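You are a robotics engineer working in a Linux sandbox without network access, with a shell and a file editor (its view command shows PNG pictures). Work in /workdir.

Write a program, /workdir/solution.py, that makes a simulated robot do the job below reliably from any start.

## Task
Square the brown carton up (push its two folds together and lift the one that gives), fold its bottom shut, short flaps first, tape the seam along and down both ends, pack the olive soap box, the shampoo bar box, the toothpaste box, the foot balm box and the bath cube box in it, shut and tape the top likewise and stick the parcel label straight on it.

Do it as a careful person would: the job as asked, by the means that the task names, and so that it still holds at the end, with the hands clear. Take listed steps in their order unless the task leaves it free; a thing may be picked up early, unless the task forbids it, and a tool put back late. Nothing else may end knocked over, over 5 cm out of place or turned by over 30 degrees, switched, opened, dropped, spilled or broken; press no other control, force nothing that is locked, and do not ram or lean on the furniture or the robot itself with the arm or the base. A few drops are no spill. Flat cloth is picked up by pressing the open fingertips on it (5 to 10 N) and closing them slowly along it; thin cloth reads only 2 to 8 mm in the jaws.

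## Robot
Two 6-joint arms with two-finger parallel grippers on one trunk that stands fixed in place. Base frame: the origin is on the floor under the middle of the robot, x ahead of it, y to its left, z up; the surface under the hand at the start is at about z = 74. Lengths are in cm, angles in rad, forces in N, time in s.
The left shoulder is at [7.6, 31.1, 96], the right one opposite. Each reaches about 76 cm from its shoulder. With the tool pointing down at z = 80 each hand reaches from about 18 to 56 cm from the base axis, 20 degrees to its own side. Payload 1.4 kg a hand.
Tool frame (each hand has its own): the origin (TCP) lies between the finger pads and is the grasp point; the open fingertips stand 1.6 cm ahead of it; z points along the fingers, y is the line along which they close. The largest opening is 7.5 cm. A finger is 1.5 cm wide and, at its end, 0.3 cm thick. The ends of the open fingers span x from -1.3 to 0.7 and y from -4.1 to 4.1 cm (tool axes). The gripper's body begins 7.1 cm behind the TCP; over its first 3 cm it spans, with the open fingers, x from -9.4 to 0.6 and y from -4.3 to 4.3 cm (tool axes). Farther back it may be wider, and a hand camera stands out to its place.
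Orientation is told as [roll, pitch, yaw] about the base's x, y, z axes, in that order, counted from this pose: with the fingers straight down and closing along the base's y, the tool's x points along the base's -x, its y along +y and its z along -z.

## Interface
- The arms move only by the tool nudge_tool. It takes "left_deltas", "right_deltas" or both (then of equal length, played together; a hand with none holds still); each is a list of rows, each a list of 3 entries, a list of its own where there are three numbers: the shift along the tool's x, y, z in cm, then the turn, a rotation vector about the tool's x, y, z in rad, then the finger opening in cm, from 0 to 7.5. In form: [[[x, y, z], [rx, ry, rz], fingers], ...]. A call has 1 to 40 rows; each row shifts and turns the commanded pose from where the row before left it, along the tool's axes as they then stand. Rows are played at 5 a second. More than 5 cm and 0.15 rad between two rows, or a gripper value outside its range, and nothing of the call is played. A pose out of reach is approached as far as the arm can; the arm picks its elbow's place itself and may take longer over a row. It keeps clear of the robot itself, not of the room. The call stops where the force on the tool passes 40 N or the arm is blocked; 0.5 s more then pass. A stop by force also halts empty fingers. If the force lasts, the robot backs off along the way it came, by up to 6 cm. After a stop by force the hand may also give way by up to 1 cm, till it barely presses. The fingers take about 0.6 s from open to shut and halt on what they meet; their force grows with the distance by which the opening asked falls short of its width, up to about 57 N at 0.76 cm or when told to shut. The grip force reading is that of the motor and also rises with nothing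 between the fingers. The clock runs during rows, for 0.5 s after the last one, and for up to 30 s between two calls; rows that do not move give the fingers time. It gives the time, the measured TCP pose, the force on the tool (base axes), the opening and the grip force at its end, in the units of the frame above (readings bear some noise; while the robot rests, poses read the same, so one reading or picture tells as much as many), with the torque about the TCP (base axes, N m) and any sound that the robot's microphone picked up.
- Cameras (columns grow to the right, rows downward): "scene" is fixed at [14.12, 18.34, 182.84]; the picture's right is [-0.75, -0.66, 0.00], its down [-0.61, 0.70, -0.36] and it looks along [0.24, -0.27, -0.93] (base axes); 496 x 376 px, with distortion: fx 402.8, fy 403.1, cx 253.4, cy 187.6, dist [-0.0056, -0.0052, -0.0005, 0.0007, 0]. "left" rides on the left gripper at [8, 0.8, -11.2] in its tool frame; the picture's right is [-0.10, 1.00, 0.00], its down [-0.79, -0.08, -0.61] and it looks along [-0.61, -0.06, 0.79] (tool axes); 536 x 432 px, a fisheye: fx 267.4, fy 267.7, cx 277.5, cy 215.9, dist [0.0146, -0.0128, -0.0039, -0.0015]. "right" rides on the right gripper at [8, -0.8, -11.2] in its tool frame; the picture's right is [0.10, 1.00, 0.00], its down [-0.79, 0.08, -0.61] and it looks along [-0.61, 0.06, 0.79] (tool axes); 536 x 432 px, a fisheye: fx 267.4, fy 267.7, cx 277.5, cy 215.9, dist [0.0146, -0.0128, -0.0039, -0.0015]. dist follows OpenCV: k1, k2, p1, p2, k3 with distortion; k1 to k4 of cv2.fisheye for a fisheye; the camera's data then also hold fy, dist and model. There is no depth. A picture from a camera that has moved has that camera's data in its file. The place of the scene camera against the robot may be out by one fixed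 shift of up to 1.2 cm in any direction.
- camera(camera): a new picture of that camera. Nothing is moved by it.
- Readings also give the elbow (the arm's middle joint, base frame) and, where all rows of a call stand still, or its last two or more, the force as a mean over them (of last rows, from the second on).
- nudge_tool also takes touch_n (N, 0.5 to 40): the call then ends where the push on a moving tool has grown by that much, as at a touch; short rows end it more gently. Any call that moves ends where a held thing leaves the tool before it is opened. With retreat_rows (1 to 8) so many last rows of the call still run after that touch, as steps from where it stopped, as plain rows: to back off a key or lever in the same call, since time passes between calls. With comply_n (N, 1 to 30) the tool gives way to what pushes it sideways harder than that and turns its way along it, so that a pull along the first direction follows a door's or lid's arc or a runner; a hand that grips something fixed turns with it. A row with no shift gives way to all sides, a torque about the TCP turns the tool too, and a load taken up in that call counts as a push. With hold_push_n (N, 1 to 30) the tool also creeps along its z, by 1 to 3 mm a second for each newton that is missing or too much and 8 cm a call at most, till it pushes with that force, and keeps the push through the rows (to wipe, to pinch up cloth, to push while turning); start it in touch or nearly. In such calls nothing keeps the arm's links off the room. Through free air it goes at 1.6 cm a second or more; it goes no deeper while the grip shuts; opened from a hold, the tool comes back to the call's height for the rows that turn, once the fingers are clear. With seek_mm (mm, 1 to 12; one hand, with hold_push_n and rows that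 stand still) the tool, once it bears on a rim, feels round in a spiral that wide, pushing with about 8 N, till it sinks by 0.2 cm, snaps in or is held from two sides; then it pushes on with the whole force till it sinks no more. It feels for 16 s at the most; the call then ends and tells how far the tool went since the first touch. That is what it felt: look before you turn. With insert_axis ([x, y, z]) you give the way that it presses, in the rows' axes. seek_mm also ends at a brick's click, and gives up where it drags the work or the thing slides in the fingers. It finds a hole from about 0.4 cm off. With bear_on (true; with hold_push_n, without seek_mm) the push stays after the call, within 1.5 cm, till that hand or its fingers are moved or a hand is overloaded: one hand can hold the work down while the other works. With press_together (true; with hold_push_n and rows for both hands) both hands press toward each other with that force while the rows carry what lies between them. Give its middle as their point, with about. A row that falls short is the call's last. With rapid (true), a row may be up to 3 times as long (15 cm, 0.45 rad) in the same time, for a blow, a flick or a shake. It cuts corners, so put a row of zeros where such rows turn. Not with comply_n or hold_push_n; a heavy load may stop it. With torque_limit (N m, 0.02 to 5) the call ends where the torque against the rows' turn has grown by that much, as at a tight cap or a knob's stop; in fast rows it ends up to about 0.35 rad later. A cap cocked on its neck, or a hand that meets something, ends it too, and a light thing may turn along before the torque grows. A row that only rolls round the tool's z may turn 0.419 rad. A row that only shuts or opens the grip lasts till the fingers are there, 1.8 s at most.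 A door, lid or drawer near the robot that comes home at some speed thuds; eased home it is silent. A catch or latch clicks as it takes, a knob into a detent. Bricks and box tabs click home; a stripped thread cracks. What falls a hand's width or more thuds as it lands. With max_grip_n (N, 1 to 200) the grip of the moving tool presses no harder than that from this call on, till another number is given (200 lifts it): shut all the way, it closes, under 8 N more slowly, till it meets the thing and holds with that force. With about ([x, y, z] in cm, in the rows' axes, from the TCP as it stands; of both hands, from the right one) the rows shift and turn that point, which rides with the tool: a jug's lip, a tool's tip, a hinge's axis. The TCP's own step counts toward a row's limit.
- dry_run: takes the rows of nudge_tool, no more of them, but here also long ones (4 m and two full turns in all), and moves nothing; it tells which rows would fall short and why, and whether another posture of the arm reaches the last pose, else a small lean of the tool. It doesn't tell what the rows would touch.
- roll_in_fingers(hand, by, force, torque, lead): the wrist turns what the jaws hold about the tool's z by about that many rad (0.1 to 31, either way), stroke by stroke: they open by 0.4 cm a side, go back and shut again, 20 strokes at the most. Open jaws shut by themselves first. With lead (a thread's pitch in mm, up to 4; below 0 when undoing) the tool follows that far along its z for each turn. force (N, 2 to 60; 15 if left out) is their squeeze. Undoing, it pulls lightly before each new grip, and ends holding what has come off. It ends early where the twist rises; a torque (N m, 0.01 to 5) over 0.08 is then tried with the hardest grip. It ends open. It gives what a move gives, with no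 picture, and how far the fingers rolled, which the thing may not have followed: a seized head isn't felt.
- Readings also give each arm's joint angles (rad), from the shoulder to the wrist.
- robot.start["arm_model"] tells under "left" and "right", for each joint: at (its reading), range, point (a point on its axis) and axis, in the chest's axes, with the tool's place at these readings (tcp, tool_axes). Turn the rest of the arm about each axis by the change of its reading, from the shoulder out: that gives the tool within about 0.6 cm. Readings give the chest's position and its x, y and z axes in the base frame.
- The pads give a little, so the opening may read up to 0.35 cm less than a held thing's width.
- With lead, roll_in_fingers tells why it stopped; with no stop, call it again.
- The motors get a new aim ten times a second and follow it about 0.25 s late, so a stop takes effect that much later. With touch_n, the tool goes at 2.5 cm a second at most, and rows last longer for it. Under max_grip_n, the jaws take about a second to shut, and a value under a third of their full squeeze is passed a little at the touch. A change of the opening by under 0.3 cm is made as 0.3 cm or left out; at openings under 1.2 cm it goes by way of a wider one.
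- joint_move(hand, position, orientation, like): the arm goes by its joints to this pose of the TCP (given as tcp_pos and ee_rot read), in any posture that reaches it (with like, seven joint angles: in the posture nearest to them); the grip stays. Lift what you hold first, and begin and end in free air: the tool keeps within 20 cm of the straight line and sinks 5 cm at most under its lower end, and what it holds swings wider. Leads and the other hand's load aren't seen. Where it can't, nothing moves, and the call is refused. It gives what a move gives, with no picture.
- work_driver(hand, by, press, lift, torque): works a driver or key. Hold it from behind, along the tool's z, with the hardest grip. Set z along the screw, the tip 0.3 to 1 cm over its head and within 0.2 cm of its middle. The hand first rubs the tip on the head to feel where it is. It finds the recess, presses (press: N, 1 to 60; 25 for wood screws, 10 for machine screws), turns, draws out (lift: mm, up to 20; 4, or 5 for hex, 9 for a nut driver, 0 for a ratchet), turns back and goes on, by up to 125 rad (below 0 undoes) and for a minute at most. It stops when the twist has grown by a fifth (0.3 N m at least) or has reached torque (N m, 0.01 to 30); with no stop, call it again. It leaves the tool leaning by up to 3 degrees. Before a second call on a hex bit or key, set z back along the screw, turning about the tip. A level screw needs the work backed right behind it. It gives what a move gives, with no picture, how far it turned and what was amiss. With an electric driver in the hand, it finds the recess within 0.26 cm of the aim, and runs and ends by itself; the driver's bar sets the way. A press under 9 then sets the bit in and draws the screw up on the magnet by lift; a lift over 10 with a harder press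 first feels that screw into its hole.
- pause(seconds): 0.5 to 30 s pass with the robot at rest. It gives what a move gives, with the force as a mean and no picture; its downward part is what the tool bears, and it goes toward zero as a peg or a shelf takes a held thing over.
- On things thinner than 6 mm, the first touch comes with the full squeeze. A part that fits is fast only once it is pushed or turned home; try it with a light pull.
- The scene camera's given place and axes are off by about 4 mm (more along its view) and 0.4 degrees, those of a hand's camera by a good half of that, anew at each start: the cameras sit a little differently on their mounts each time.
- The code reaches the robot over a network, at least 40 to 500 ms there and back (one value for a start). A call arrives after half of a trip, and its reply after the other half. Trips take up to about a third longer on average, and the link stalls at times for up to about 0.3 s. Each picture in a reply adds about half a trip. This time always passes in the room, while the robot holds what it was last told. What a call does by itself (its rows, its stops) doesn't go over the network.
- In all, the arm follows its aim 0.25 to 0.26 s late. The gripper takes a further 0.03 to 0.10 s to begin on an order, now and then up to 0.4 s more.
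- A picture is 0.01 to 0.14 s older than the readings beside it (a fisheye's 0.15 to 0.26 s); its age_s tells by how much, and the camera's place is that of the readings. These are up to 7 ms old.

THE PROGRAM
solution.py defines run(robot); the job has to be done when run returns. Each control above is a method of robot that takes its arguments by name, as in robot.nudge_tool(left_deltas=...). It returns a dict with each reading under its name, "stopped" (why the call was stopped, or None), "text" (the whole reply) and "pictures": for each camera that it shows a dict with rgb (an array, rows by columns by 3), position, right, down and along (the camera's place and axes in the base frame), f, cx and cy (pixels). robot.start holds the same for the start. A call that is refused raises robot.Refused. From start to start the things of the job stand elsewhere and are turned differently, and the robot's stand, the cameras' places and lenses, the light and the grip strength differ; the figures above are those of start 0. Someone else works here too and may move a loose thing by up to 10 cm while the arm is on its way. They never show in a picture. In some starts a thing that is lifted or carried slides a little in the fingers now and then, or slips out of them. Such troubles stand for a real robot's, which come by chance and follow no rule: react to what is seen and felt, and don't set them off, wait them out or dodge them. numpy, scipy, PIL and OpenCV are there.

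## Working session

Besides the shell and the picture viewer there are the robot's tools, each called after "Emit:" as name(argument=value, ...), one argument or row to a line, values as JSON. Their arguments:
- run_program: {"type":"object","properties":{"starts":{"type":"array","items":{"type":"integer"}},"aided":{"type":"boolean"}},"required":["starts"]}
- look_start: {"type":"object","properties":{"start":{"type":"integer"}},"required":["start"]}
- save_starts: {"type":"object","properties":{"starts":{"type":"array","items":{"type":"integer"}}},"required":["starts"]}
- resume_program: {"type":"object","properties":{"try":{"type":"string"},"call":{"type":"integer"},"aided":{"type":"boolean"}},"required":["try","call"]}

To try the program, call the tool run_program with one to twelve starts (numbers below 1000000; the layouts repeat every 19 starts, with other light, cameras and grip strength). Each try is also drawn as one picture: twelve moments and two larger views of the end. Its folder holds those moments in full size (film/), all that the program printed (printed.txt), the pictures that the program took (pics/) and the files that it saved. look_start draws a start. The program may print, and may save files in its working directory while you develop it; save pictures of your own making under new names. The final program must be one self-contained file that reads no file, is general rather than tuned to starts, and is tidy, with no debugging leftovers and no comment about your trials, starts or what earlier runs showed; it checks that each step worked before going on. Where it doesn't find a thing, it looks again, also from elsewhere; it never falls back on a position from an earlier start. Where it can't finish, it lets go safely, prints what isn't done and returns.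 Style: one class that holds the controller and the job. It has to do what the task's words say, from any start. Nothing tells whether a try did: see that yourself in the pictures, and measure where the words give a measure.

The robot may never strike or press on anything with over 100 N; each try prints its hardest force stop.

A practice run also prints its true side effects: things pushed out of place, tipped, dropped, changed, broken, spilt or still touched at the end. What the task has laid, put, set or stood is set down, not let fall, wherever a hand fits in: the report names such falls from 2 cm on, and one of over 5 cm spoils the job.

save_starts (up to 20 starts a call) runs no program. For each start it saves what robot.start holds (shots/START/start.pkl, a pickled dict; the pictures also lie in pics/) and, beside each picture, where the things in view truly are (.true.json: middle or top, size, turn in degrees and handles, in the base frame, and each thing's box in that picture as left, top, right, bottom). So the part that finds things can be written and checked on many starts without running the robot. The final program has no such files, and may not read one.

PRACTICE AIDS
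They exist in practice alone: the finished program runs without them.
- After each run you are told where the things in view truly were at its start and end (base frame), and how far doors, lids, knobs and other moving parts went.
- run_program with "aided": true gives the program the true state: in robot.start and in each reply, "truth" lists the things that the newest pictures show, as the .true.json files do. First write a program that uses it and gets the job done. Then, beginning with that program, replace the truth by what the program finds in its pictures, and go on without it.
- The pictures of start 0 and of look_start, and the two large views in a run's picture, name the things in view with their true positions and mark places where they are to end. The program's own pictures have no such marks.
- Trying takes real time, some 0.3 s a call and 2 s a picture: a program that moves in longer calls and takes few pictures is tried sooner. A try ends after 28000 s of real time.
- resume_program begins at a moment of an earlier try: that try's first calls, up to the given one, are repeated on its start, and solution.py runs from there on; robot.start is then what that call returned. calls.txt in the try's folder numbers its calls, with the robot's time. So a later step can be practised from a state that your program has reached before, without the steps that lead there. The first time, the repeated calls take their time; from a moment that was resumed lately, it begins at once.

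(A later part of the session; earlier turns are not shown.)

```bash
cd /workdir; ls; ls src w | head -150; wc -l src/*.py
```

```text
build.py
pics
runs
shots
solution.py
src
start0
w
src:
a_head.py
b_sight.py
c_motion.py
d_see.py
dev.py
e_job.py
f_flaps.py
g_boxes.py
h_clear.py
i_gun.py
y_job.py

w:
all0.png
all1.png
base.py
board.png
cam.py
dev.py
dry.py
dry2.py
e1.py
e10.py
e11.py
e12.py
e13.py
e14.py
e15.py
e16.py
e17.py
e18.py
e19.py
e2.py
e20.py
e21.py
e22.py
e23.py
e24.py
e25.py
e26.py
e27.py
e28.py
e29.py
e3.py
e30.py
e31.py
e32.py
e33.py
e34.py
e35.py
e36.py
e37.py
e38.py
e39.py
e4.py
e40.py
e41.py
e5.py
e6.py
e7.py
e8.py
e9.py
ed.py
err.pkl
gun.py
kin.py
look.py
m.png
m1.png
m2.png
mont.py
off.py
par.sh
plan.png
r0.png
rect.png
s0.png
s1.py
s10.py
s11.py
s12.py
s13.py
s14.py
s15.py
s16.py
s17.py
s2.py
s20.py
s3.py
s4.py
s5.py
s6.py
s7.py
s8.py
s9.py
see.py
src_ctx9
src_old
t1.py
t2.py
t3.py
t4.py
t5.py
t6.py
v1.py
v10.py
v2.out
v2.py
v3.py
v4.py
v5.py
v6.py
v7.py
v8.py
v9.py
vis.py
   270 src/a_head.py
   292 src/b_sight.py
   313 src/c_motion.py
   213 src/d_see.py
   213 src/dev.py
   242 src/e_job.py
   227 src/f_flaps.py
   129 src/g_boxes.py
   119 src/h_clear.py
    82 src/i_gun.py
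    79 src/y_job.py
  2179 total
```

```bash
cd /workdir; cat src/a_head.py src/b_sight.py
```

```text
"""Makes up a flat carton, tapes its bottom, packs five boxes, tapes its top and labels it."""
import itertools
import re
from collections import namedtuple

import cv2
import numpy as np
from scipy import ndimage
from scipy.optimize import least_squares, minimize
from scipy.spatial.transform import Rotation

# ---- the robot (cm, N, rad; angles whose names end in _deg or that go to `turned` are degrees) ----
UP = np.array([0.0, 0.0, 1.0])
AHEAD = np.array([1.0, 0.0, 0.0])
SIDE = {"left": 1.0, "right": -1.0}
OTHER = {"left": "right", "right": "left"}
TOOL_DOWN = np.diag([-1.0, 1.0, -1.0])
LIMITS = np.array([[-2.58, 3.01], [-1.53, 2.05], [0.04, 3.05], [-1.53, 1.53], [0.04, 3.10], [-2.05, 2.05]])
STIFFNESS = np.array([80.0, 80.0, 80.0, 10.0, 10.0, 10.0]) * 100  # N cm / rad
MOST_LEAD = 11.0  # how far a command may lie beyond the tool before the arm counts as blocked
PARKED = np.array([-1.25, -0.1, 1.5, 1.35, 1.57, 0.0])
WORKING = np.array([0.5, 0.5, 1.7, 0.8, 1.57, 0.0])
SHOULDERS = {hand: np.array([6.0, 30.0 * side, 96.0]) for hand, side in SIDE.items()}
TIP = np.array([-0.25, 0.0, 1.6])  # between the fingertips, tool axes
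CAMERA = np.array([8.0, 0.0, -11.2])
TABLE = 74.0

# A tool pose with the finger opening, and the force that the tool is to put on things at its point `at`.
Aim = namedtuple("Aim", "p R gap push at", defaults=(None,) * 5)
Block = namedtuple("Block", "centre R half")
Load = namedtuple("Load", "balls centre weight")
# The carton: the middle of its walls; axes along its length, its width and up to the flaps that are next to be shut;
# the angle between its walls; whether the other end is shut; how far the next flaps are bent in, side by side.
Tube = namedtuple("Tube", "centre R shear shut flaps")
PLATE = Block(np.array([5.0, 0.0, 88.0]), np.eye(3), np.array([10.5, 40.5, 1.0]))  # on which the arms stand

# ---- the things ----
LONG, WIDE, FLAP, CARD = 11.5, 8.0, 8.0, 0.35  # the carton's half length and half width inside, a flap, the card
HINGE = (4.7, 5.1)  # the creases of the short and the long flaps, from the middle of the walls
CARTON = ("carton", "walls", "short flaps", "long flaps")
BOXES = {"olive soap box": (8.2, 5.4, 3.0), "shampoo bar box": (5.8, 5.6, 3.0), "toothpaste box": (12.5, 3.6, 3.0),
         "foot balm box": (5.2, 5.0, 3.6), "bath cube box": (8.5, 4.6, 3.2)}
# Where the boxes go, in this order: how far toward the carton's left end, on which side of its middle, the inner
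# edge's distance from that, how far the box leans when it is let go, and on how high a box it lies.
PLACES = {"shampoo bar box": (-8.2, 1, 1.3, 24, 0), "foot balm box": (-8.5, -1, 0.5, 14, 0),
          "olive soap box": (-0.7, 1, 1.4, 22, 0), "bath cube box": (-0.7, -1, 0.5, 12, 0),
          "toothpaste box": (-3.5, 1, 1.6, 12, 3.0)}
GUN_GRIP = np.array([-5.6, -1.66, -0.3])  # in the gun's axes: x to its nose, y to its roll, z off its side plate
GUN_ROLLER = np.array([14.15, -4.8, 0.0])
GUN_BALLS = np.array([(x, -1.66, 0, 1.8) for x in (-14, -11.5, -9)] + [(14.15, -4.8, z, 1.2) for z in (-1.7, 0, 1.7)]
                     + [(3.7 + 2.6 * np.cos(a), 1.05 + 2.6 * np.sin(a), 0, 2.8) for a in np.arange(6) * np.pi / 3]
                     + [(10.5, -3.3, z, 1.6) for z in (-1.4, 1.4)])
# Where the carton lies or stands, and its yaw: to be squared up, for its short flaps, for the tape, to be packed.
SITES = {"flat": (42.0, -11.0, -90), "fold": (41.0, -4.0, -90), "tape": (40.5, -7.0, -31), "pack": (40.0, 0.0, -41)}
LABEL = (11.4, 7.6, 0.02)


class Trouble(Exception):
    """A step that could not be done."""


class NoWay(Trouble):
    """A step for which the arms have no posture; nothing has been moved."""


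def unit(v):
    v = np.asarray(v, float)
    return v / np.linalg.norm(v, axis=-1, keepdims=True)


def turned(axis, degrees):
    return cv2.Rodrigues(unit(axis) * np.radians(degrees))[0]


def rotvec(R):
    return Rotation.from_matrix(R).as_rotvec()


def heading(degrees):
    return np.array([np.cos(np.radians(degrees)), np.sin(np.radians(degrees)), 0.0])


def bearing(v):
    return float(np.degrees(np.arctan2(v[1], v[0])))


def wrapped(degrees, period=360.0):
    return (degrees + period / 2) % period - period / 2


def frame(z, x):
    """Axes with this z, and x as near the given one as can be."""
    z = unit(z)
    x = unit(np.asarray(x, float) - np.dot(x, z) * z)
    return np.column_stack([x, np.cross(z, x), z])


def leaning(toward, degrees, x):
    """Axes of a tool that points down, but by so many degrees toward a level direction."""
    return frame(unit(toward) * np.sin(np.radians(degrees)) - UP * np.cos(np.radians(degrees)), x)


def tilted(spin, forward, sideways, ahead=AHEAD):
    """Axes of a tool with its x spun from a level direction, that points so far along it and to the left of it."""
    down = frame(-UP, turned(UP, spin) @ ahead)
    return turned(ahead, sideways) @ turned(np.cross(ahead, UP), forward) @ down


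def blended(a, b, t):
    return a @ cv2.Rodrigues(rotvec(a.T @ b) * t)[0]


def graded(values, best=0.0, per=np.inf):
    """Values to choose from, each with a cost that grows away from the best."""
    return [(abs(value - best) / per, value) for value in values]


def choices(*lists):
    return sorted(((sum(cost for cost, _ in pick), tuple(value for _, value in pick))
                   for pick in itertools.product(*lists)), key=lambda choice: choice[0])


FLAP_POSTURES = choices(graded(range(90, 271, 15), 180, 300), graded(range(0, 51, 10), 40, 50),
                        graded(range(-45, 46, 15), 0, 60))


def fingertip(point, R, gap=None, push=None, at=TIP):
    """The aim that puts the tool's point `at` on `point`."""
    return Aim(np.asarray(point, float) - R @ at, R, gap, push, at)


def dot(a, b):
    return np.sum(a * b, axis=-1)


def inverse_kinematics(hand, p, R):
    """Joint angles for tool poses, and how far they are from any limit (below zero: out of reach)."""
    s = SIDE[hand]
    x, z = R[..., 0], R[..., 2]
    w = p - 4.4 * x - 16.62 * z - np.array([6.0, 30.0 * s, 96.0])
    swing = np.arctan2(w[..., 1], w[..., 0])
    out = np.stack([np.cos(swing), np.sin(swing), 0 * swing], -1)
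    pitch = (np.arctan2(dot(z, out), z[..., 2]) + np.pi / 2) % (2 * np.pi) - np.pi / 2
    r = dot(w, out) - 2.0 - 7.4 * np.sin(pitch)
    h = w[..., 2] - 7.4 * np.cos(pitch)
    upper, fore, crank = 26.4, np.hypot(6.0, 24.5), np.arctan2(6.0, 24.5)
    span = np.hypot(r, h)
    bend = np.arccos(np.clip((span ** 2 - upper ** 2 - fore ** 2) / (2 * upper * fore), -1, 1))
    shoulder = np.arctan2(r, h) - np.arctan2(fore * np.sin(bend), upper + fore * np.cos(bend))
    across = np.cos(pitch)[..., None] * out - np.sin(pitch)[..., None] * UP
    q = np.stack([-s * swing, shoulder, bend + crank, pitch - shoulder - bend - crank,
                  np.arccos(np.clip(-s * dot(z, np.cross(UP, out)), -1, 1)),
                  -s * np.arctan2(dot(np.cross(across, x), z), dot(across, x))], -1)
    return q, np.minimum(leeway(q), (upper + fore - span) / 10)


def leeway(q):
    """How far joint angles are from the limits, the stretched elbow and the stretched wrist."""
    stretch = 0.64 * np.maximum(q[..., 2] - 0.24, 0) ** 2
    return np.minimum.reduce([np.minimum(q - LIMITS[:, 0], LIMITS[:, 1] - q).min(-1), stretch, np.sin(q[..., 4]) - 0.12])


def chain(hand, q):
    """Points and axes of the six joints, and the tool's pose, for joint angles."""
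    s = SIDE[hand]
    q = np.asarray(q, float)[..., None]
    swing = -s * q[..., 0, :]
    out = np.concatenate([np.cos(swing), np.sin(swing), 0 * swing], -1)
    side = np.cross(UP, out)

    def along(angle):
        return np.sin(angle) * out + np.cos(angle) * UP

    fore = q[..., 1, :] + q[..., 2, :]
    pitch = fore + q[..., 3, :]
    base = np.array([6.0, 30.0 * s, 96.0]) + 0 * out
    shoulder = base + 2 * out
    elbow = shoulder + 26.4 * along(q[..., 1, :])
    knuckle = elbow + 24.5 * along(fore) - 6 * along(fore + np.pi / 2)
    wrist = knuckle + 7.4 * along(pitch)
    across = along(pitch + np.pi / 2)
    z = -s * np.cos(q[..., 4, :]) * side + np.sin(q[..., 4, :]) * along(pitch)
    x = np.cos(q[..., 5, :]) * across - s * np.sin(q[..., 5, :]) * np.cross(z, across)
    points = np.stack([base, shoulder, elbow, knuckle, wrist, wrist], -2)
    axes = np.stack([-s * UP + 0 * out, side, side, side, -s * across, -s * z], -2)
    return points, axes, wrist + 4.4 * x + 16.62 * z, np.stack([x, np.cross(z, x), z], -1)


def joint_torques(hand, q, point, force):
    points, axes = chain(hand, q)[:2]
    return np.cross(axes, point - points) @ force


def hand_balls(gap):
    """The gripper with its camera as balls (x, y, z, radius) in tool axes."""
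    balls = [(-4.4, 0, z, 3.0) for z in (-11.5, -14.5, -17.5)]
    balls += [(x, y, -8.0, 1.6) for x in (-7.9, -5.6, -3.2, -0.9) for y in (-3.3, -1.1, 1.1, 3.3)]
    balls += [(9.0, 0, -11.7, 1.8), (6.5, 0, -12.5, 1.2), (4.0, 0, -13.0, 1.5), (1.2, 0, -13.5, 1.9)]
    for z, back, thick in ((1.3, -1.1, 0.4), (0.2, -1.9, 0.7), (-1.0, -3.0, 1.0), (-2.4, -4.3, 1.5),
                           (-4.0, -5.9, 2.3), (-5.6, -8.6, 3.0)):
        r = thick / 2
        for x in np.linspace(back + r, 0.6 - r, 2 if z > 0 else 3):
            balls += [(x, side * (gap / 2 + r), z, r) for side in (-1, 1)]
    return np.array(balls)


def arm_balls(hand, q, tool):
    """Centres and radii of balls that cover an arm and what is given in its tool axes."""
    points, axes, p, R = chain(hand, q)
    shoulder, elbow, knuckle, wrist = (points[..., k, :] for k in (1, 2, 3, 4))
    outward = SIDE[hand] * axes[..., 4, :]
    crank = np.cross(unit(knuckle - elbow), axes[..., 2, :])
    links = [(shoulder + (elbow - shoulder) * t, 4.5) for t in (0.4, 0.6, 0.8, 1.0)]
    links += [(elbow + (knuckle - elbow) * t + crank * 5 * (1 - t), 4.0) for t in (0.15, 0.35, 0.55, 0.7, 0.85, 1.0)]
    links += [(wrist, 3.7), (wrist + 4.0 * outward, 3.9), (wrist + 7.0 * outward, 3.9)]
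    centres = np.concatenate([np.stack([c for c, _ in links], -2),
                              p[..., None, :] + tool[:, :3] @ np.swapaxes(R, -1, -2)], -2)
    return centres, np.concatenate([[r for _, r in links], tool[:, 3]])


def block_distance(block, points):
    beyond = np.abs((points - block.centre) @ block.R) - block.half
    return np.linalg.norm(np.maximum(beyond, 0), axis=-1) + np.minimum(beyond.max(-1), 0)

def side_of(tube, k):
    """The middle of a wall's upper crease, and the way out of the wall. Sides 0 and 2 are the carton's ends."""
    slant = heading(tube.shear)
    sign = 1 if k < 2 else -1
    out = sign * (np.array([0.0, 1.0, 0.0]) if k % 2 else np.cross(slant, UP))
    middle = sign * (WIDE * slant if k % 2 else LONG * AHEAD) + out * CARD / 2
    return tube.centre + tube.R @ (middle + HINGE[k % 2] * UP), tube.R @ out


def flap_of(tube, k, bent=None, end=1):
    """A flap at the upper end (1) or the lower one (-1)."""
    crease, out = side_of(tube, k)
    axis = end * tube.R[:, 2]
    R = turned(np.cross(out, axis), tube.flaps[k] if bent is None else bent) @ frame(axis, out)
    crease = crease + (1 - end) * HINGE[k % 2] * axis
    return Block(crease + R[:, 2] * FLAP / 2, R, np.array([CARD / 2, (WIDE, LONG)[k % 2] - CARD, FLAP / 2]))


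def panels(tube):
    """The four walls, the four lower flaps and the four upper ones."""
    walls = [Block(crease - HINGE[k % 2] * tube.R[:, 2], frame(tube.R[:, 2], out),
                   np.array([CARD / 2, (WIDE, LONG)[k % 2], HINGE[k % 2]]))
             for k, (crease, out) in enumerate(side_of(tube, k) for k in range(4))]
    return walls + [flap_of(tube, k, 90 * tube.shut, -1) for k in range(4)] + [flap_of(tube, k) for k in range(4)]


def corners(blocks):
    signs = np.array(list(itertools.product((-1, 1), repeat=3)))
    return np.vstack([block.centre + (signs * block.half) @ block.R.T for block in blocks])


def on_table(tube, lift=0.0):
    return tube._replace(centre=tube.centre + (TABLE + lift - corners(panels(tube))[:, 2].min()) * UP)



def outline(blocks, step=2.0):
    """Points along all edges of these blocks."""
    points = []
    for block in blocks:
        for axis in range(3):
            line = np.linspace(-1, 1, int(2 * block.half[axis] / step) + 2)
            grid = np.meshgrid(*(line if k == axis else (-1, 1) for k in range(3)))
            points.append(block.centre + (np.stack(grid, -1).reshape(-1, 3) * block.half) @ block.R.T)
    return np.vstack(points)


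# ---- pictures ----
# A picture: its tint (log of red and of blue over green) and its light (log), both against the table's grey;
# the camera's place, axes (columns: right, down, along) and lens; the balls that cover the robot's arms.
View = namedtuple("View", "tint light position R lens balls")
TINTS = {"card": (0.21, -0.32), "tape": (0.42, -0.60), "handle": (-0.30, 0.32), "olive soap box": (-0.38, -0.41),
         "shampoo bar box": (-0.44, -0.04), "foot balm box": (0.52, -0.70), "bath cube box": (0.26, 0.47)}
SHEET = Block(np.array([8.6, 0.0, 86.1]), turned([0, 1, 0], 35.6), np.array([0.1, 21.0, 14.85]))  # the leaflet


def developed(picture, balls):
    logs = np.log(cv2.GaussianBlur(np.asarray(picture["rgb"], np.float32), (0, 0), 0.6) + 6)
    tint, light = logs[..., [0, 2]] - logs[..., [1]], logs.mean(-1)
    pale = (light > 3.9) & (np.abs(tint - [0.05, -0.07]).max(-1) < 0.16)
    counts, reds, blues = np.histogram2d(*tint[pale].T, bins=60, range=[[-0.3, 0.3]] * 2)
    red, blue = np.unravel_index(ndimage.gaussian_filter(counts, 1.5).argmax(), counts.shape)
    tint -= np.array([reds[red], blues[blue]], np.float32) + 0.005
    grey = pale & (np.abs(tint).max(-1) < 0.04)
    u, _, v = np.linalg.svd(np.column_stack([picture[axis] for axis in ("right", "down", "along")]))
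    lens = (np.array([picture["f"], picture.get("fy", picture["f"])]), np.array([picture["cx"], picture["cy"]]),
            np.array(picture.get("dist", np.zeros(5)), float), picture.get("model") == "fisheye")
    return View(tint, light - (np.median(light[grey]) if grey.any() else 4.8), np.array(picture["position"], float),
                u @ v, lens, balls)


def through_lens(lens, local):
    """The pixels of points that are given in the camera's axes."""
    focal, centre, k, fisheye = lens
    if fisheye:
        r = np.hypot(local[..., 0], local[..., 1]) + 1e-9
        angle = np.minimum(np.arctan2(r, local[..., 2]), 1.35)
        return local[..., :2] * (angle * np.polyval([*k[3::-1], 1], angle ** 2) / r)[..., None] * focal + centre
    x, y = (np.clip(local[..., axis] / np.maximum(local[..., 2], 1e-3), -1.5, 1.5) for axis in (0, 1))
    rr = x * x + y * y
    stretch = 1 + rr * (k[0] + rr * (k[1] + rr * k[4])) + 2 * k[2] * y + 2 * k[3] * x
    return np.stack([x * stretch + k[3] * rr, y * stretch + k[2] * rr], -1) * focal + centre


def project(view, points):
    return through_lens(view.lens, (points - view.position) @ view.R)


def sight_lines(view, pixels):
    focal, centre, _, fisheye = view.lens
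    flat = (pixels - centre) / focal
    for _ in range(4):
        r = np.linalg.norm(flat, axis=-1, keepdims=True) + 1e-9
        local = np.concatenate([flat * np.sin(r) / r, np.cos(r)] if fisheye else [flat, 1 + 0 * r], -1)
        flat = flat + (pixels - through_lens(view.lens, local)) / focal
    return unit(local) @ view.R.T


def at_height(view, pixels, z):
    lines = sight_lines(view, np.asarray(pixels, float))
    return view.position + lines * (z - view.position[2]) / np.minimum(lines[..., 2:], -0.05)


def sampled(image, pixels, outside=0.0):
    return ndimage.map_coordinates(image, np.moveaxis(pixels[..., ::-1], -1, 0), order=1, cval=outside)


def likeness(view, colour):
    """How much each pixel has of a colour, from 0 to 1."""
    if colour == "white":
        return np.clip((view.light - 0.05) / 0.3, 0, 1) * (np.abs(view.tint).max(-1) < 0.22)
    if colour == "pale":
        steps = np.uint8(np.clip(60 * view.light + 180, 0, 255))
        around = (cv2.medianBlur(steps, 161 if view.lens[3] else 45) - 180.0) / 60
        return np.clip((view.light - around - 0.06) / 0.28, 0, 1) * (np.abs(view.tint).max(-1) < 0.16)
    if colour == "print":
        paper = np.float32(likeness(view, "white"))
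        sheet = cv2.morphologyEx(paper, cv2.MORPH_CLOSE, cv2.getStructuringElement(cv2.MORPH_ELLIPSE, (21, 21)))
        return sheet * np.clip(cv2.GaussianBlur(sheet - paper, (0, 0), 12) / 0.08 - 0.6, 0, 1)
    if colour == "dark":
        return np.clip((-0.3 - view.light) / 0.5, 0, 1)
    tint = np.array(TINTS[colour], np.float32)
    share = view.tint @ tint / (tint @ tint)
    astray = np.abs(view.tint @ [-tint[1], tint[0]]) / (tint @ tint) / np.maximum(share, 0.5)
    return np.clip(1.25 * share - 0.15, 0, 1) * np.clip(2.2 - 4 * astray, 0, 1)


def first_hits(blocks, eye, lines):
    """For each sight line: how far it goes, the block that it meets (-1: none), and the normal of that face."""
    centres, axes, halves = (np.array(part) for part in zip(*blocks))
    origins = np.einsum("mi,mij->mj", eye - centres, axes)
    ways = np.einsum("ni,mij->nmj", lines, axes) + 1e-12
    spans = np.abs(halves / ways)
    entries = -origins / ways - spans
    far = entries.max(-1)
    far[(far > (entries + 2 * spans).min(-1)) | (far < 0)] = 1e4
    rows, met = np.arange(len(lines)), far.argmin(1)
    return far[rows, met], np.where(far[rows, met] < 1e4, met, -1), axes[met, :, entries[rows, met].argmax(-1)]


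def in_sight(view, points, screens=()):
    """Which points lie in the picture and are hidden neither by the arms nor by these blocks."""
    pixels, off = project(view, points), points - view.position
    far, size = np.linalg.norm(off, axis=1), np.array(view.light.shape[::-1])
    seen = (pixels > 3).all(1) & (pixels < size - 4).all(1) & (off @ view.R[:, 2] > 0.45 * far)
    centres, radii = view.balls[:, :3] - view.position, view.balls[:, 3]
    ahead = unit(off) @ centres.T
    seen &= ~((ahead > 0) & (ahead < far[:, None]) & (dot(centres, centres) - ahead ** 2 < radii ** 2)).any(1)
    return seen & (first_hits(screens, view.position, unit(off))[0] > far - 0.3) if len(screens) else seen


def visible_edges(view, blocks, colours, screens):
    """Points on the edges that show: their blocks, their places in them, the way across each edge in the picture,
    and whether that way leads out of the block's colour."""
    owners, places, ways = [], [], []
    for owner, block in enumerate(blocks):
        step = 5 * np.linalg.norm(block.centre - view.position) / view.lens[0][0]
        for axis in np.flatnonzero(block.half > 0.3 * step):
            count = int(min(2 * block.half[axis] / step + 2, 24))
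            grid = np.meshgrid(*(np.linspace(-1, 1, 2 * count + 1)[1::2] if k == axis else (-1, 1) for k in range(3)))
            places.append(np.stack(grid, -1).reshape(-1, 3))
            owners += [owner] * 4 * count
            ways += [block.R[:, axis]] * 4 * count
    owners, places = np.array(owners), np.vstack(places)
    points = placed(blocks, owners, places)
    pixels, far = project(view, points), np.linalg.norm(points - view.position, axis=1)
    along = project(view, points + 0.1 * np.array(ways)) - pixels
    across = unit(along[:, ::-1] * [1, -1] + 1e-9)
    (far_a, a, face_a), (far_b, b, face_b) = (
        first_hits(blocks, view.position, sight_lines(view, pixels + side * 0.3 * across)) for side in (1, -1))
    kinds = np.array([*colours, ""])
    rim = (kinds[a] == kinds[owners]) != (kinds[b] == kinds[owners])
    fold = (a >= 0) & (b >= 0) & ((np.abs(dot(face_a, face_b)) < 0.9) | (np.abs(far_a - far_b) > 1.5))
    keep = (rim | fold) & (np.minimum(far_a, far_b) > far - 0.6) & in_sight(view, points, screens)
    return owners[keep], places[keep], (across * np.where(kinds[a] == kinds[owners], -1, 1)[:, None])[keep], rim[keep]


def placed(blocks, owners, places):
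    centres, axes, halves = (np.array(part)[owners] for part in zip(*blocks))
    return centres + np.einsum("nij,nj->ni", axes, places * halves)


Fit = namedtuple("Fit", "values covariance support count")


def fit_edges(model, colours, mean, spread, screens=(), folds=0.5, rounds=5):
    """The values at which a model's edges lie on those of a picture. `model` gives the view and blocks of these
    colours for any values, which are known beforehand by their mean and spread."""
    values = mean = np.asarray(mean, float)
    prior, shades = np.diag(np.square(spread)), {colour: likeness(model(mean)[0], colour) for colour in set(colours)}
    steps, known = 0.02 * np.sqrt(np.diag(prior)), np.linalg.inv(prior)
    for level in np.geomspace(1.0, 0.06, rounds):
        view, blocks = model(values)
        owners, places, across, rim = visible_edges(view, blocks, colours, screens)
        if len(owners) < 8:
            return Fit(mean, prior, 0.0, 0)
        points = placed(blocks, owners, places)
        pixels, far = project(view, points), np.median(np.linalg.norm(points - view.position, axis=1))
        shifts = [model(values + step) for step in np.diag(steps)]
        levers = np.column_stack([dot(project(v, placed(b, owners, places)) - pixels, across) for v, b in shifts]) / steps
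        widths = np.clip(level * np.sqrt(dot(levers @ prior, levers)), 1.0, 25.0)
        offsets = np.arange(-int(2.5 * widths.max()) - 3, int(2.5 * widths.max()) + 3.1, 0.5)
        line = pixels[:, None] + offsets[:, None] * across[:, None]
        strength = np.abs(ndimage.gaussian_filter1d(sampled(view.light, line), 1.5, order=1))
        strength = folds * strength / (strength + 0.04) * (strength / ndimage.maximum_filter1d(strength + 1e-6, 7)) ** 2
        for colour, shade in shades.items():
            mine = rim & (np.array(colours)[owners] == colour)
            fall = np.maximum(-ndimage.gaussian_filter1d(sampled(shade, line[mine]), 2.0, order=1), 0)
            strength[mine] = np.minimum(fall / 0.11, 1.3) ** 2 + 0.4 * strength[mine]
        change = np.zeros(len(mean))
        for narrowing in np.geomspace(1.0, 0.4, 8):
            width = np.maximum(widths * narrowing, 0.9)[:, None]
            mass = strength ** 2 * np.exp(-0.5 * ((offsets - (levers @ change)[:, None]) / width) ** 2)
            total = mass.sum(1) + 1e-9
            weights = total / (total + 0.8) / (1.5 * (width[:, 0] ** 2 + 0.2))
            covariance = np.linalg.inv(levers.T * weights @ levers + known)
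            change = covariance @ (levers.T @ (weights * (mass @ offsets) / total) + known @ (mean - values))
        values = values + change
        near = np.abs(offsets - (levers @ change)[:, None]) < max(1.1, 0.17 * view.lens[0][0] / far)
        support, count = np.minimum((strength * near).max(1), 0.7)[rim].sum() / 0.7 / max(rim.sum(), 1), int(rim.sum())
    return Fit(values, covariance, support, count)


def level_block(x, y, z, size, yaw=0.0):
    return Block(np.array([x, y, z], float), turned(UP, yaw), np.array(size, float) / 2)


def moved(blocks, x, y, yaw):
    R = turned(UP, yaw)
    return [Block(R @ block.centre + [x, y, 0], R @ block.R, block.half) for block in blocks]


def looks_of(name):
    """A thing's parts by colour, from the lowest up, as it lies at the origin."""
    if name in BOXES:
        return [(name if name in TINTS else "pale", [level_block(0, 0, TABLE + BOXES[name][2] / 2, BOXES[name])])]
    if name == "gun":
        roll, hub = ([level_block(3.7, 1.05, z, (wide, 0.27 * wide, high), yaw) for yaw in range(0, 180, 30)]
                     for wide, z, high in ((10.3, 76.9, 4.9), (6.0, 79.45, 0.2)))
        return [("handle", [level_block(-8.9, -1.66, 76.9, (12.8, 2.3, 3.4))]), ("tape", roll), ("handle", hub)]
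    if name == "feeder":
        return [("dark", [level_block(2.6, 0, 77.7, (11.8, 12, 7.4))]), ("white", [level_block(0, 0, 81.5, LABEL)])]
    if name == "leaflet":
        return [("print", [SHEET])]
    return [("card", [level_block(0, 0, 74.5, (39, 26, 1.0))])]


def bulk_of(name):
    """The room that a thing takes up, as it lies at the origin."""
    if name == "leaflet":
        return [Block(np.array([8.6, 0.0, 86.1]), turned([0, 1, 0], 35.6), np.array([1.8, 22.5, 17.0]))]
    nose = [level_block(11.5, -3.6, 76.9, (7.6, 4.0, 5.8), -20)] if name == "gun" else []
    return [block for _, blocks in looks_of(name) for block in blocks][:7] + nose


def onto(view, points, z):
    """Where the sight lines to these points meet a level plane."""
    return view.position + (points - view.position) * (z - view.position[2]) / (points[..., 2:] - view.position[2])


def from_above(view, image, z, middle, reach, screens):
    """A picture laid onto a level plane, three pixels a centimetre, and where the table is in sight through it."""
    across = np.arange(-reach, reach, 1 / 3)
    points = np.stack(np.broadcast_arrays(middle[0] + across, middle[1] + across[:, None], z), -1)
    seen = in_sight(view, onto(view, points[1::3, 1::3].reshape(-1, 3), TABLE), screens).reshape(len(points[1::3]), -1)
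    seen = cv2.resize(seen.astype(np.float32), points.shape[:2], interpolation=cv2.INTER_NEAREST)
    return cv2.remap(image.astype(np.float32), project(view, points).astype(np.float32), None, cv2.INTER_LINEAR), seen


def search(view, parts, middle, reach, yaws, screens, askew=180):
    """Where within reach of a place a thing's parts best match a picture: how well, and the thing's x, y and yaw.
    It faces the robot to within `askew` degrees."""
    z = parts[-1][1][0].centre[2]

    def shadows(blocks, yaw):
        return [onto(view, corners([block]), z)[:, :2] - middle for block in moved(blocks, *middle, yaw)]

    radius = int(max(np.abs(shadows(blocks, yaw)).max() for _, blocks in parts for yaw in yaws)) + 3
    across = np.arange(-reach - radius, reach + radius, 1 / 3)
    bearings = np.degrees(np.arctan2(middle[1] + across[:, None], middle[0] + across))
    nearness = np.hypot(across[:, None], across) / reach
    layers = [from_above(view, likeness(view, colour), z, middle, reach + radius, screens) for colour, _ in parts]
    found = []
    for yaw in yaws:
        score, masks = 0, np.zeros((len(parts), 6 * radius + 1, 6 * radius + 1), np.uint8)
        for mask, (_, blocks) in zip(masks, parts):
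            for shadow in shadows(blocks, yaw):
                cv2.fillConvexPoly(mask, cv2.convexHull(np.int32(24 * (shadow + radius))), 1, shift=3)
        for k, (shade, seen) in enumerate(layers):
            ring = cv2.dilate(masks[k], cv2.getStructuringElement(cv2.MORPH_ELLIPSE, (11, 11)))
            alike = masks[[j > k or colour == parts[k][0] for j, (colour, _) in enumerate(parts)]]
            for sign, kernel in ((1, masks[k] & ~masks[k + 1:].any(0)), (-1, ring & ~alike.any(0))):
                total, weight = (cv2.filter2D(layer, -1, np.float32(kernel / max(kernel.sum(), 1)), borderType=cv2.BORDER_CONSTANT)
                                 for layer in (shade * seen, seen))
                score = score + sign * (total + 0.02 * (1 - sign)) / (weight + 0.04) * np.clip(2.5 * weight, 0, 1)
        score *= (np.abs(wrapped(bearings - yaw)) <= askew) * (nearness <= 1) * (1 - 0.1 * nearness ** 2)
        row, column = np.unravel_index(score.argmax(), score.shape)
        found.append((float(score.max()) / len(parts), middle[0] + across[column], middle[1] + across[row], yaw))
    return max(found)


def table_outline(view, known):
    """The corners of what shows of the table, or is known to lie on it."""
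    grey = (np.abs(cv2.GaussianBlur(view.tint, (0, 0), 1.5)).max(-1) < 0.035) & (np.abs(view.light + 0.13) < 0.35)
    shade, seen = from_above(view, grey, TABLE, (45, -10), 70, ())
    regions = ndimage.label(ndimage.binary_opening(shade * seen > 0.5, iterations=5))[0]
    largest = regions == 1 + np.bincount(regions.ravel())[1:].argmax()
    return cv2.convexHull(np.float32([*np.argwhere(largest)[:, ::-1] / 3 + [45 - 70, -10 - 70], *known]))


def shadow_of(view, blocks):
    """The pixels of the scene camera that these blocks cover."""
    mask = np.zeros(view.light.shape, np.uint8)
    for outline_ in project(view, corners(blocks)).reshape(-1, 8, 2):
        cv2.fillConvexPoly(mask, cv2.convexHull(np.int32(8 * outline_)), 1, shift=3)
    return mask


def card_evidence(view, others):
    """For each pixel of the scene camera: 1 where it shows the carton, -1 where it does not, 0 where there is no telling."""
    hidden = cv2.dilate(shadow_of(view, others), np.ones((5, 5), np.uint8))
    for pixel, ball in zip(project(view, view.balls[:, :3]), view.balls):
        size = view.lens[0][0] * ball[3] / max((ball[:3] - view.position) @ view.R[:, 2], 10)
        cv2.circle(hidden, tuple(np.int32(pixel).tolist()), int(size), 1, -1)
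    coloured = np.clip(np.linalg.norm(view.tint, axis=-1) / 0.1 - 2.2, 0, 1)
    return np.float32(2 * np.maximum(likeness(view, "card"), 0.75 * coloured) - 1) * (1 - hidden)


def match_carton(view, evidence, tube, reach):
    """Shifts a carton by up to `reach` to where it covers most of the evidence. Gives that sum, and the carton."""
    mask = shadow_of(view, panels(tube))
    x, y, wide, high = cv2.boundingRect(mask)
    if not wide:
        return -np.inf, tube
    slack = int(reach * view.lens[0][0] / np.linalg.norm(tube.centre - view.position))
    window = np.pad(evidence, slack)[y:y + high + 2 * slack, x:x + wide + 2 * slack]
    _, best, _, shift = cv2.minMaxLoc(cv2.matchTemplate(window, np.float32(mask[y:y + high, x:x + wide]), cv2.TM_CCORR))
    return best, tube._replace(centre=at_height(view, project(view, tube.centre) + shift - slack, tube.centre[2]))
```

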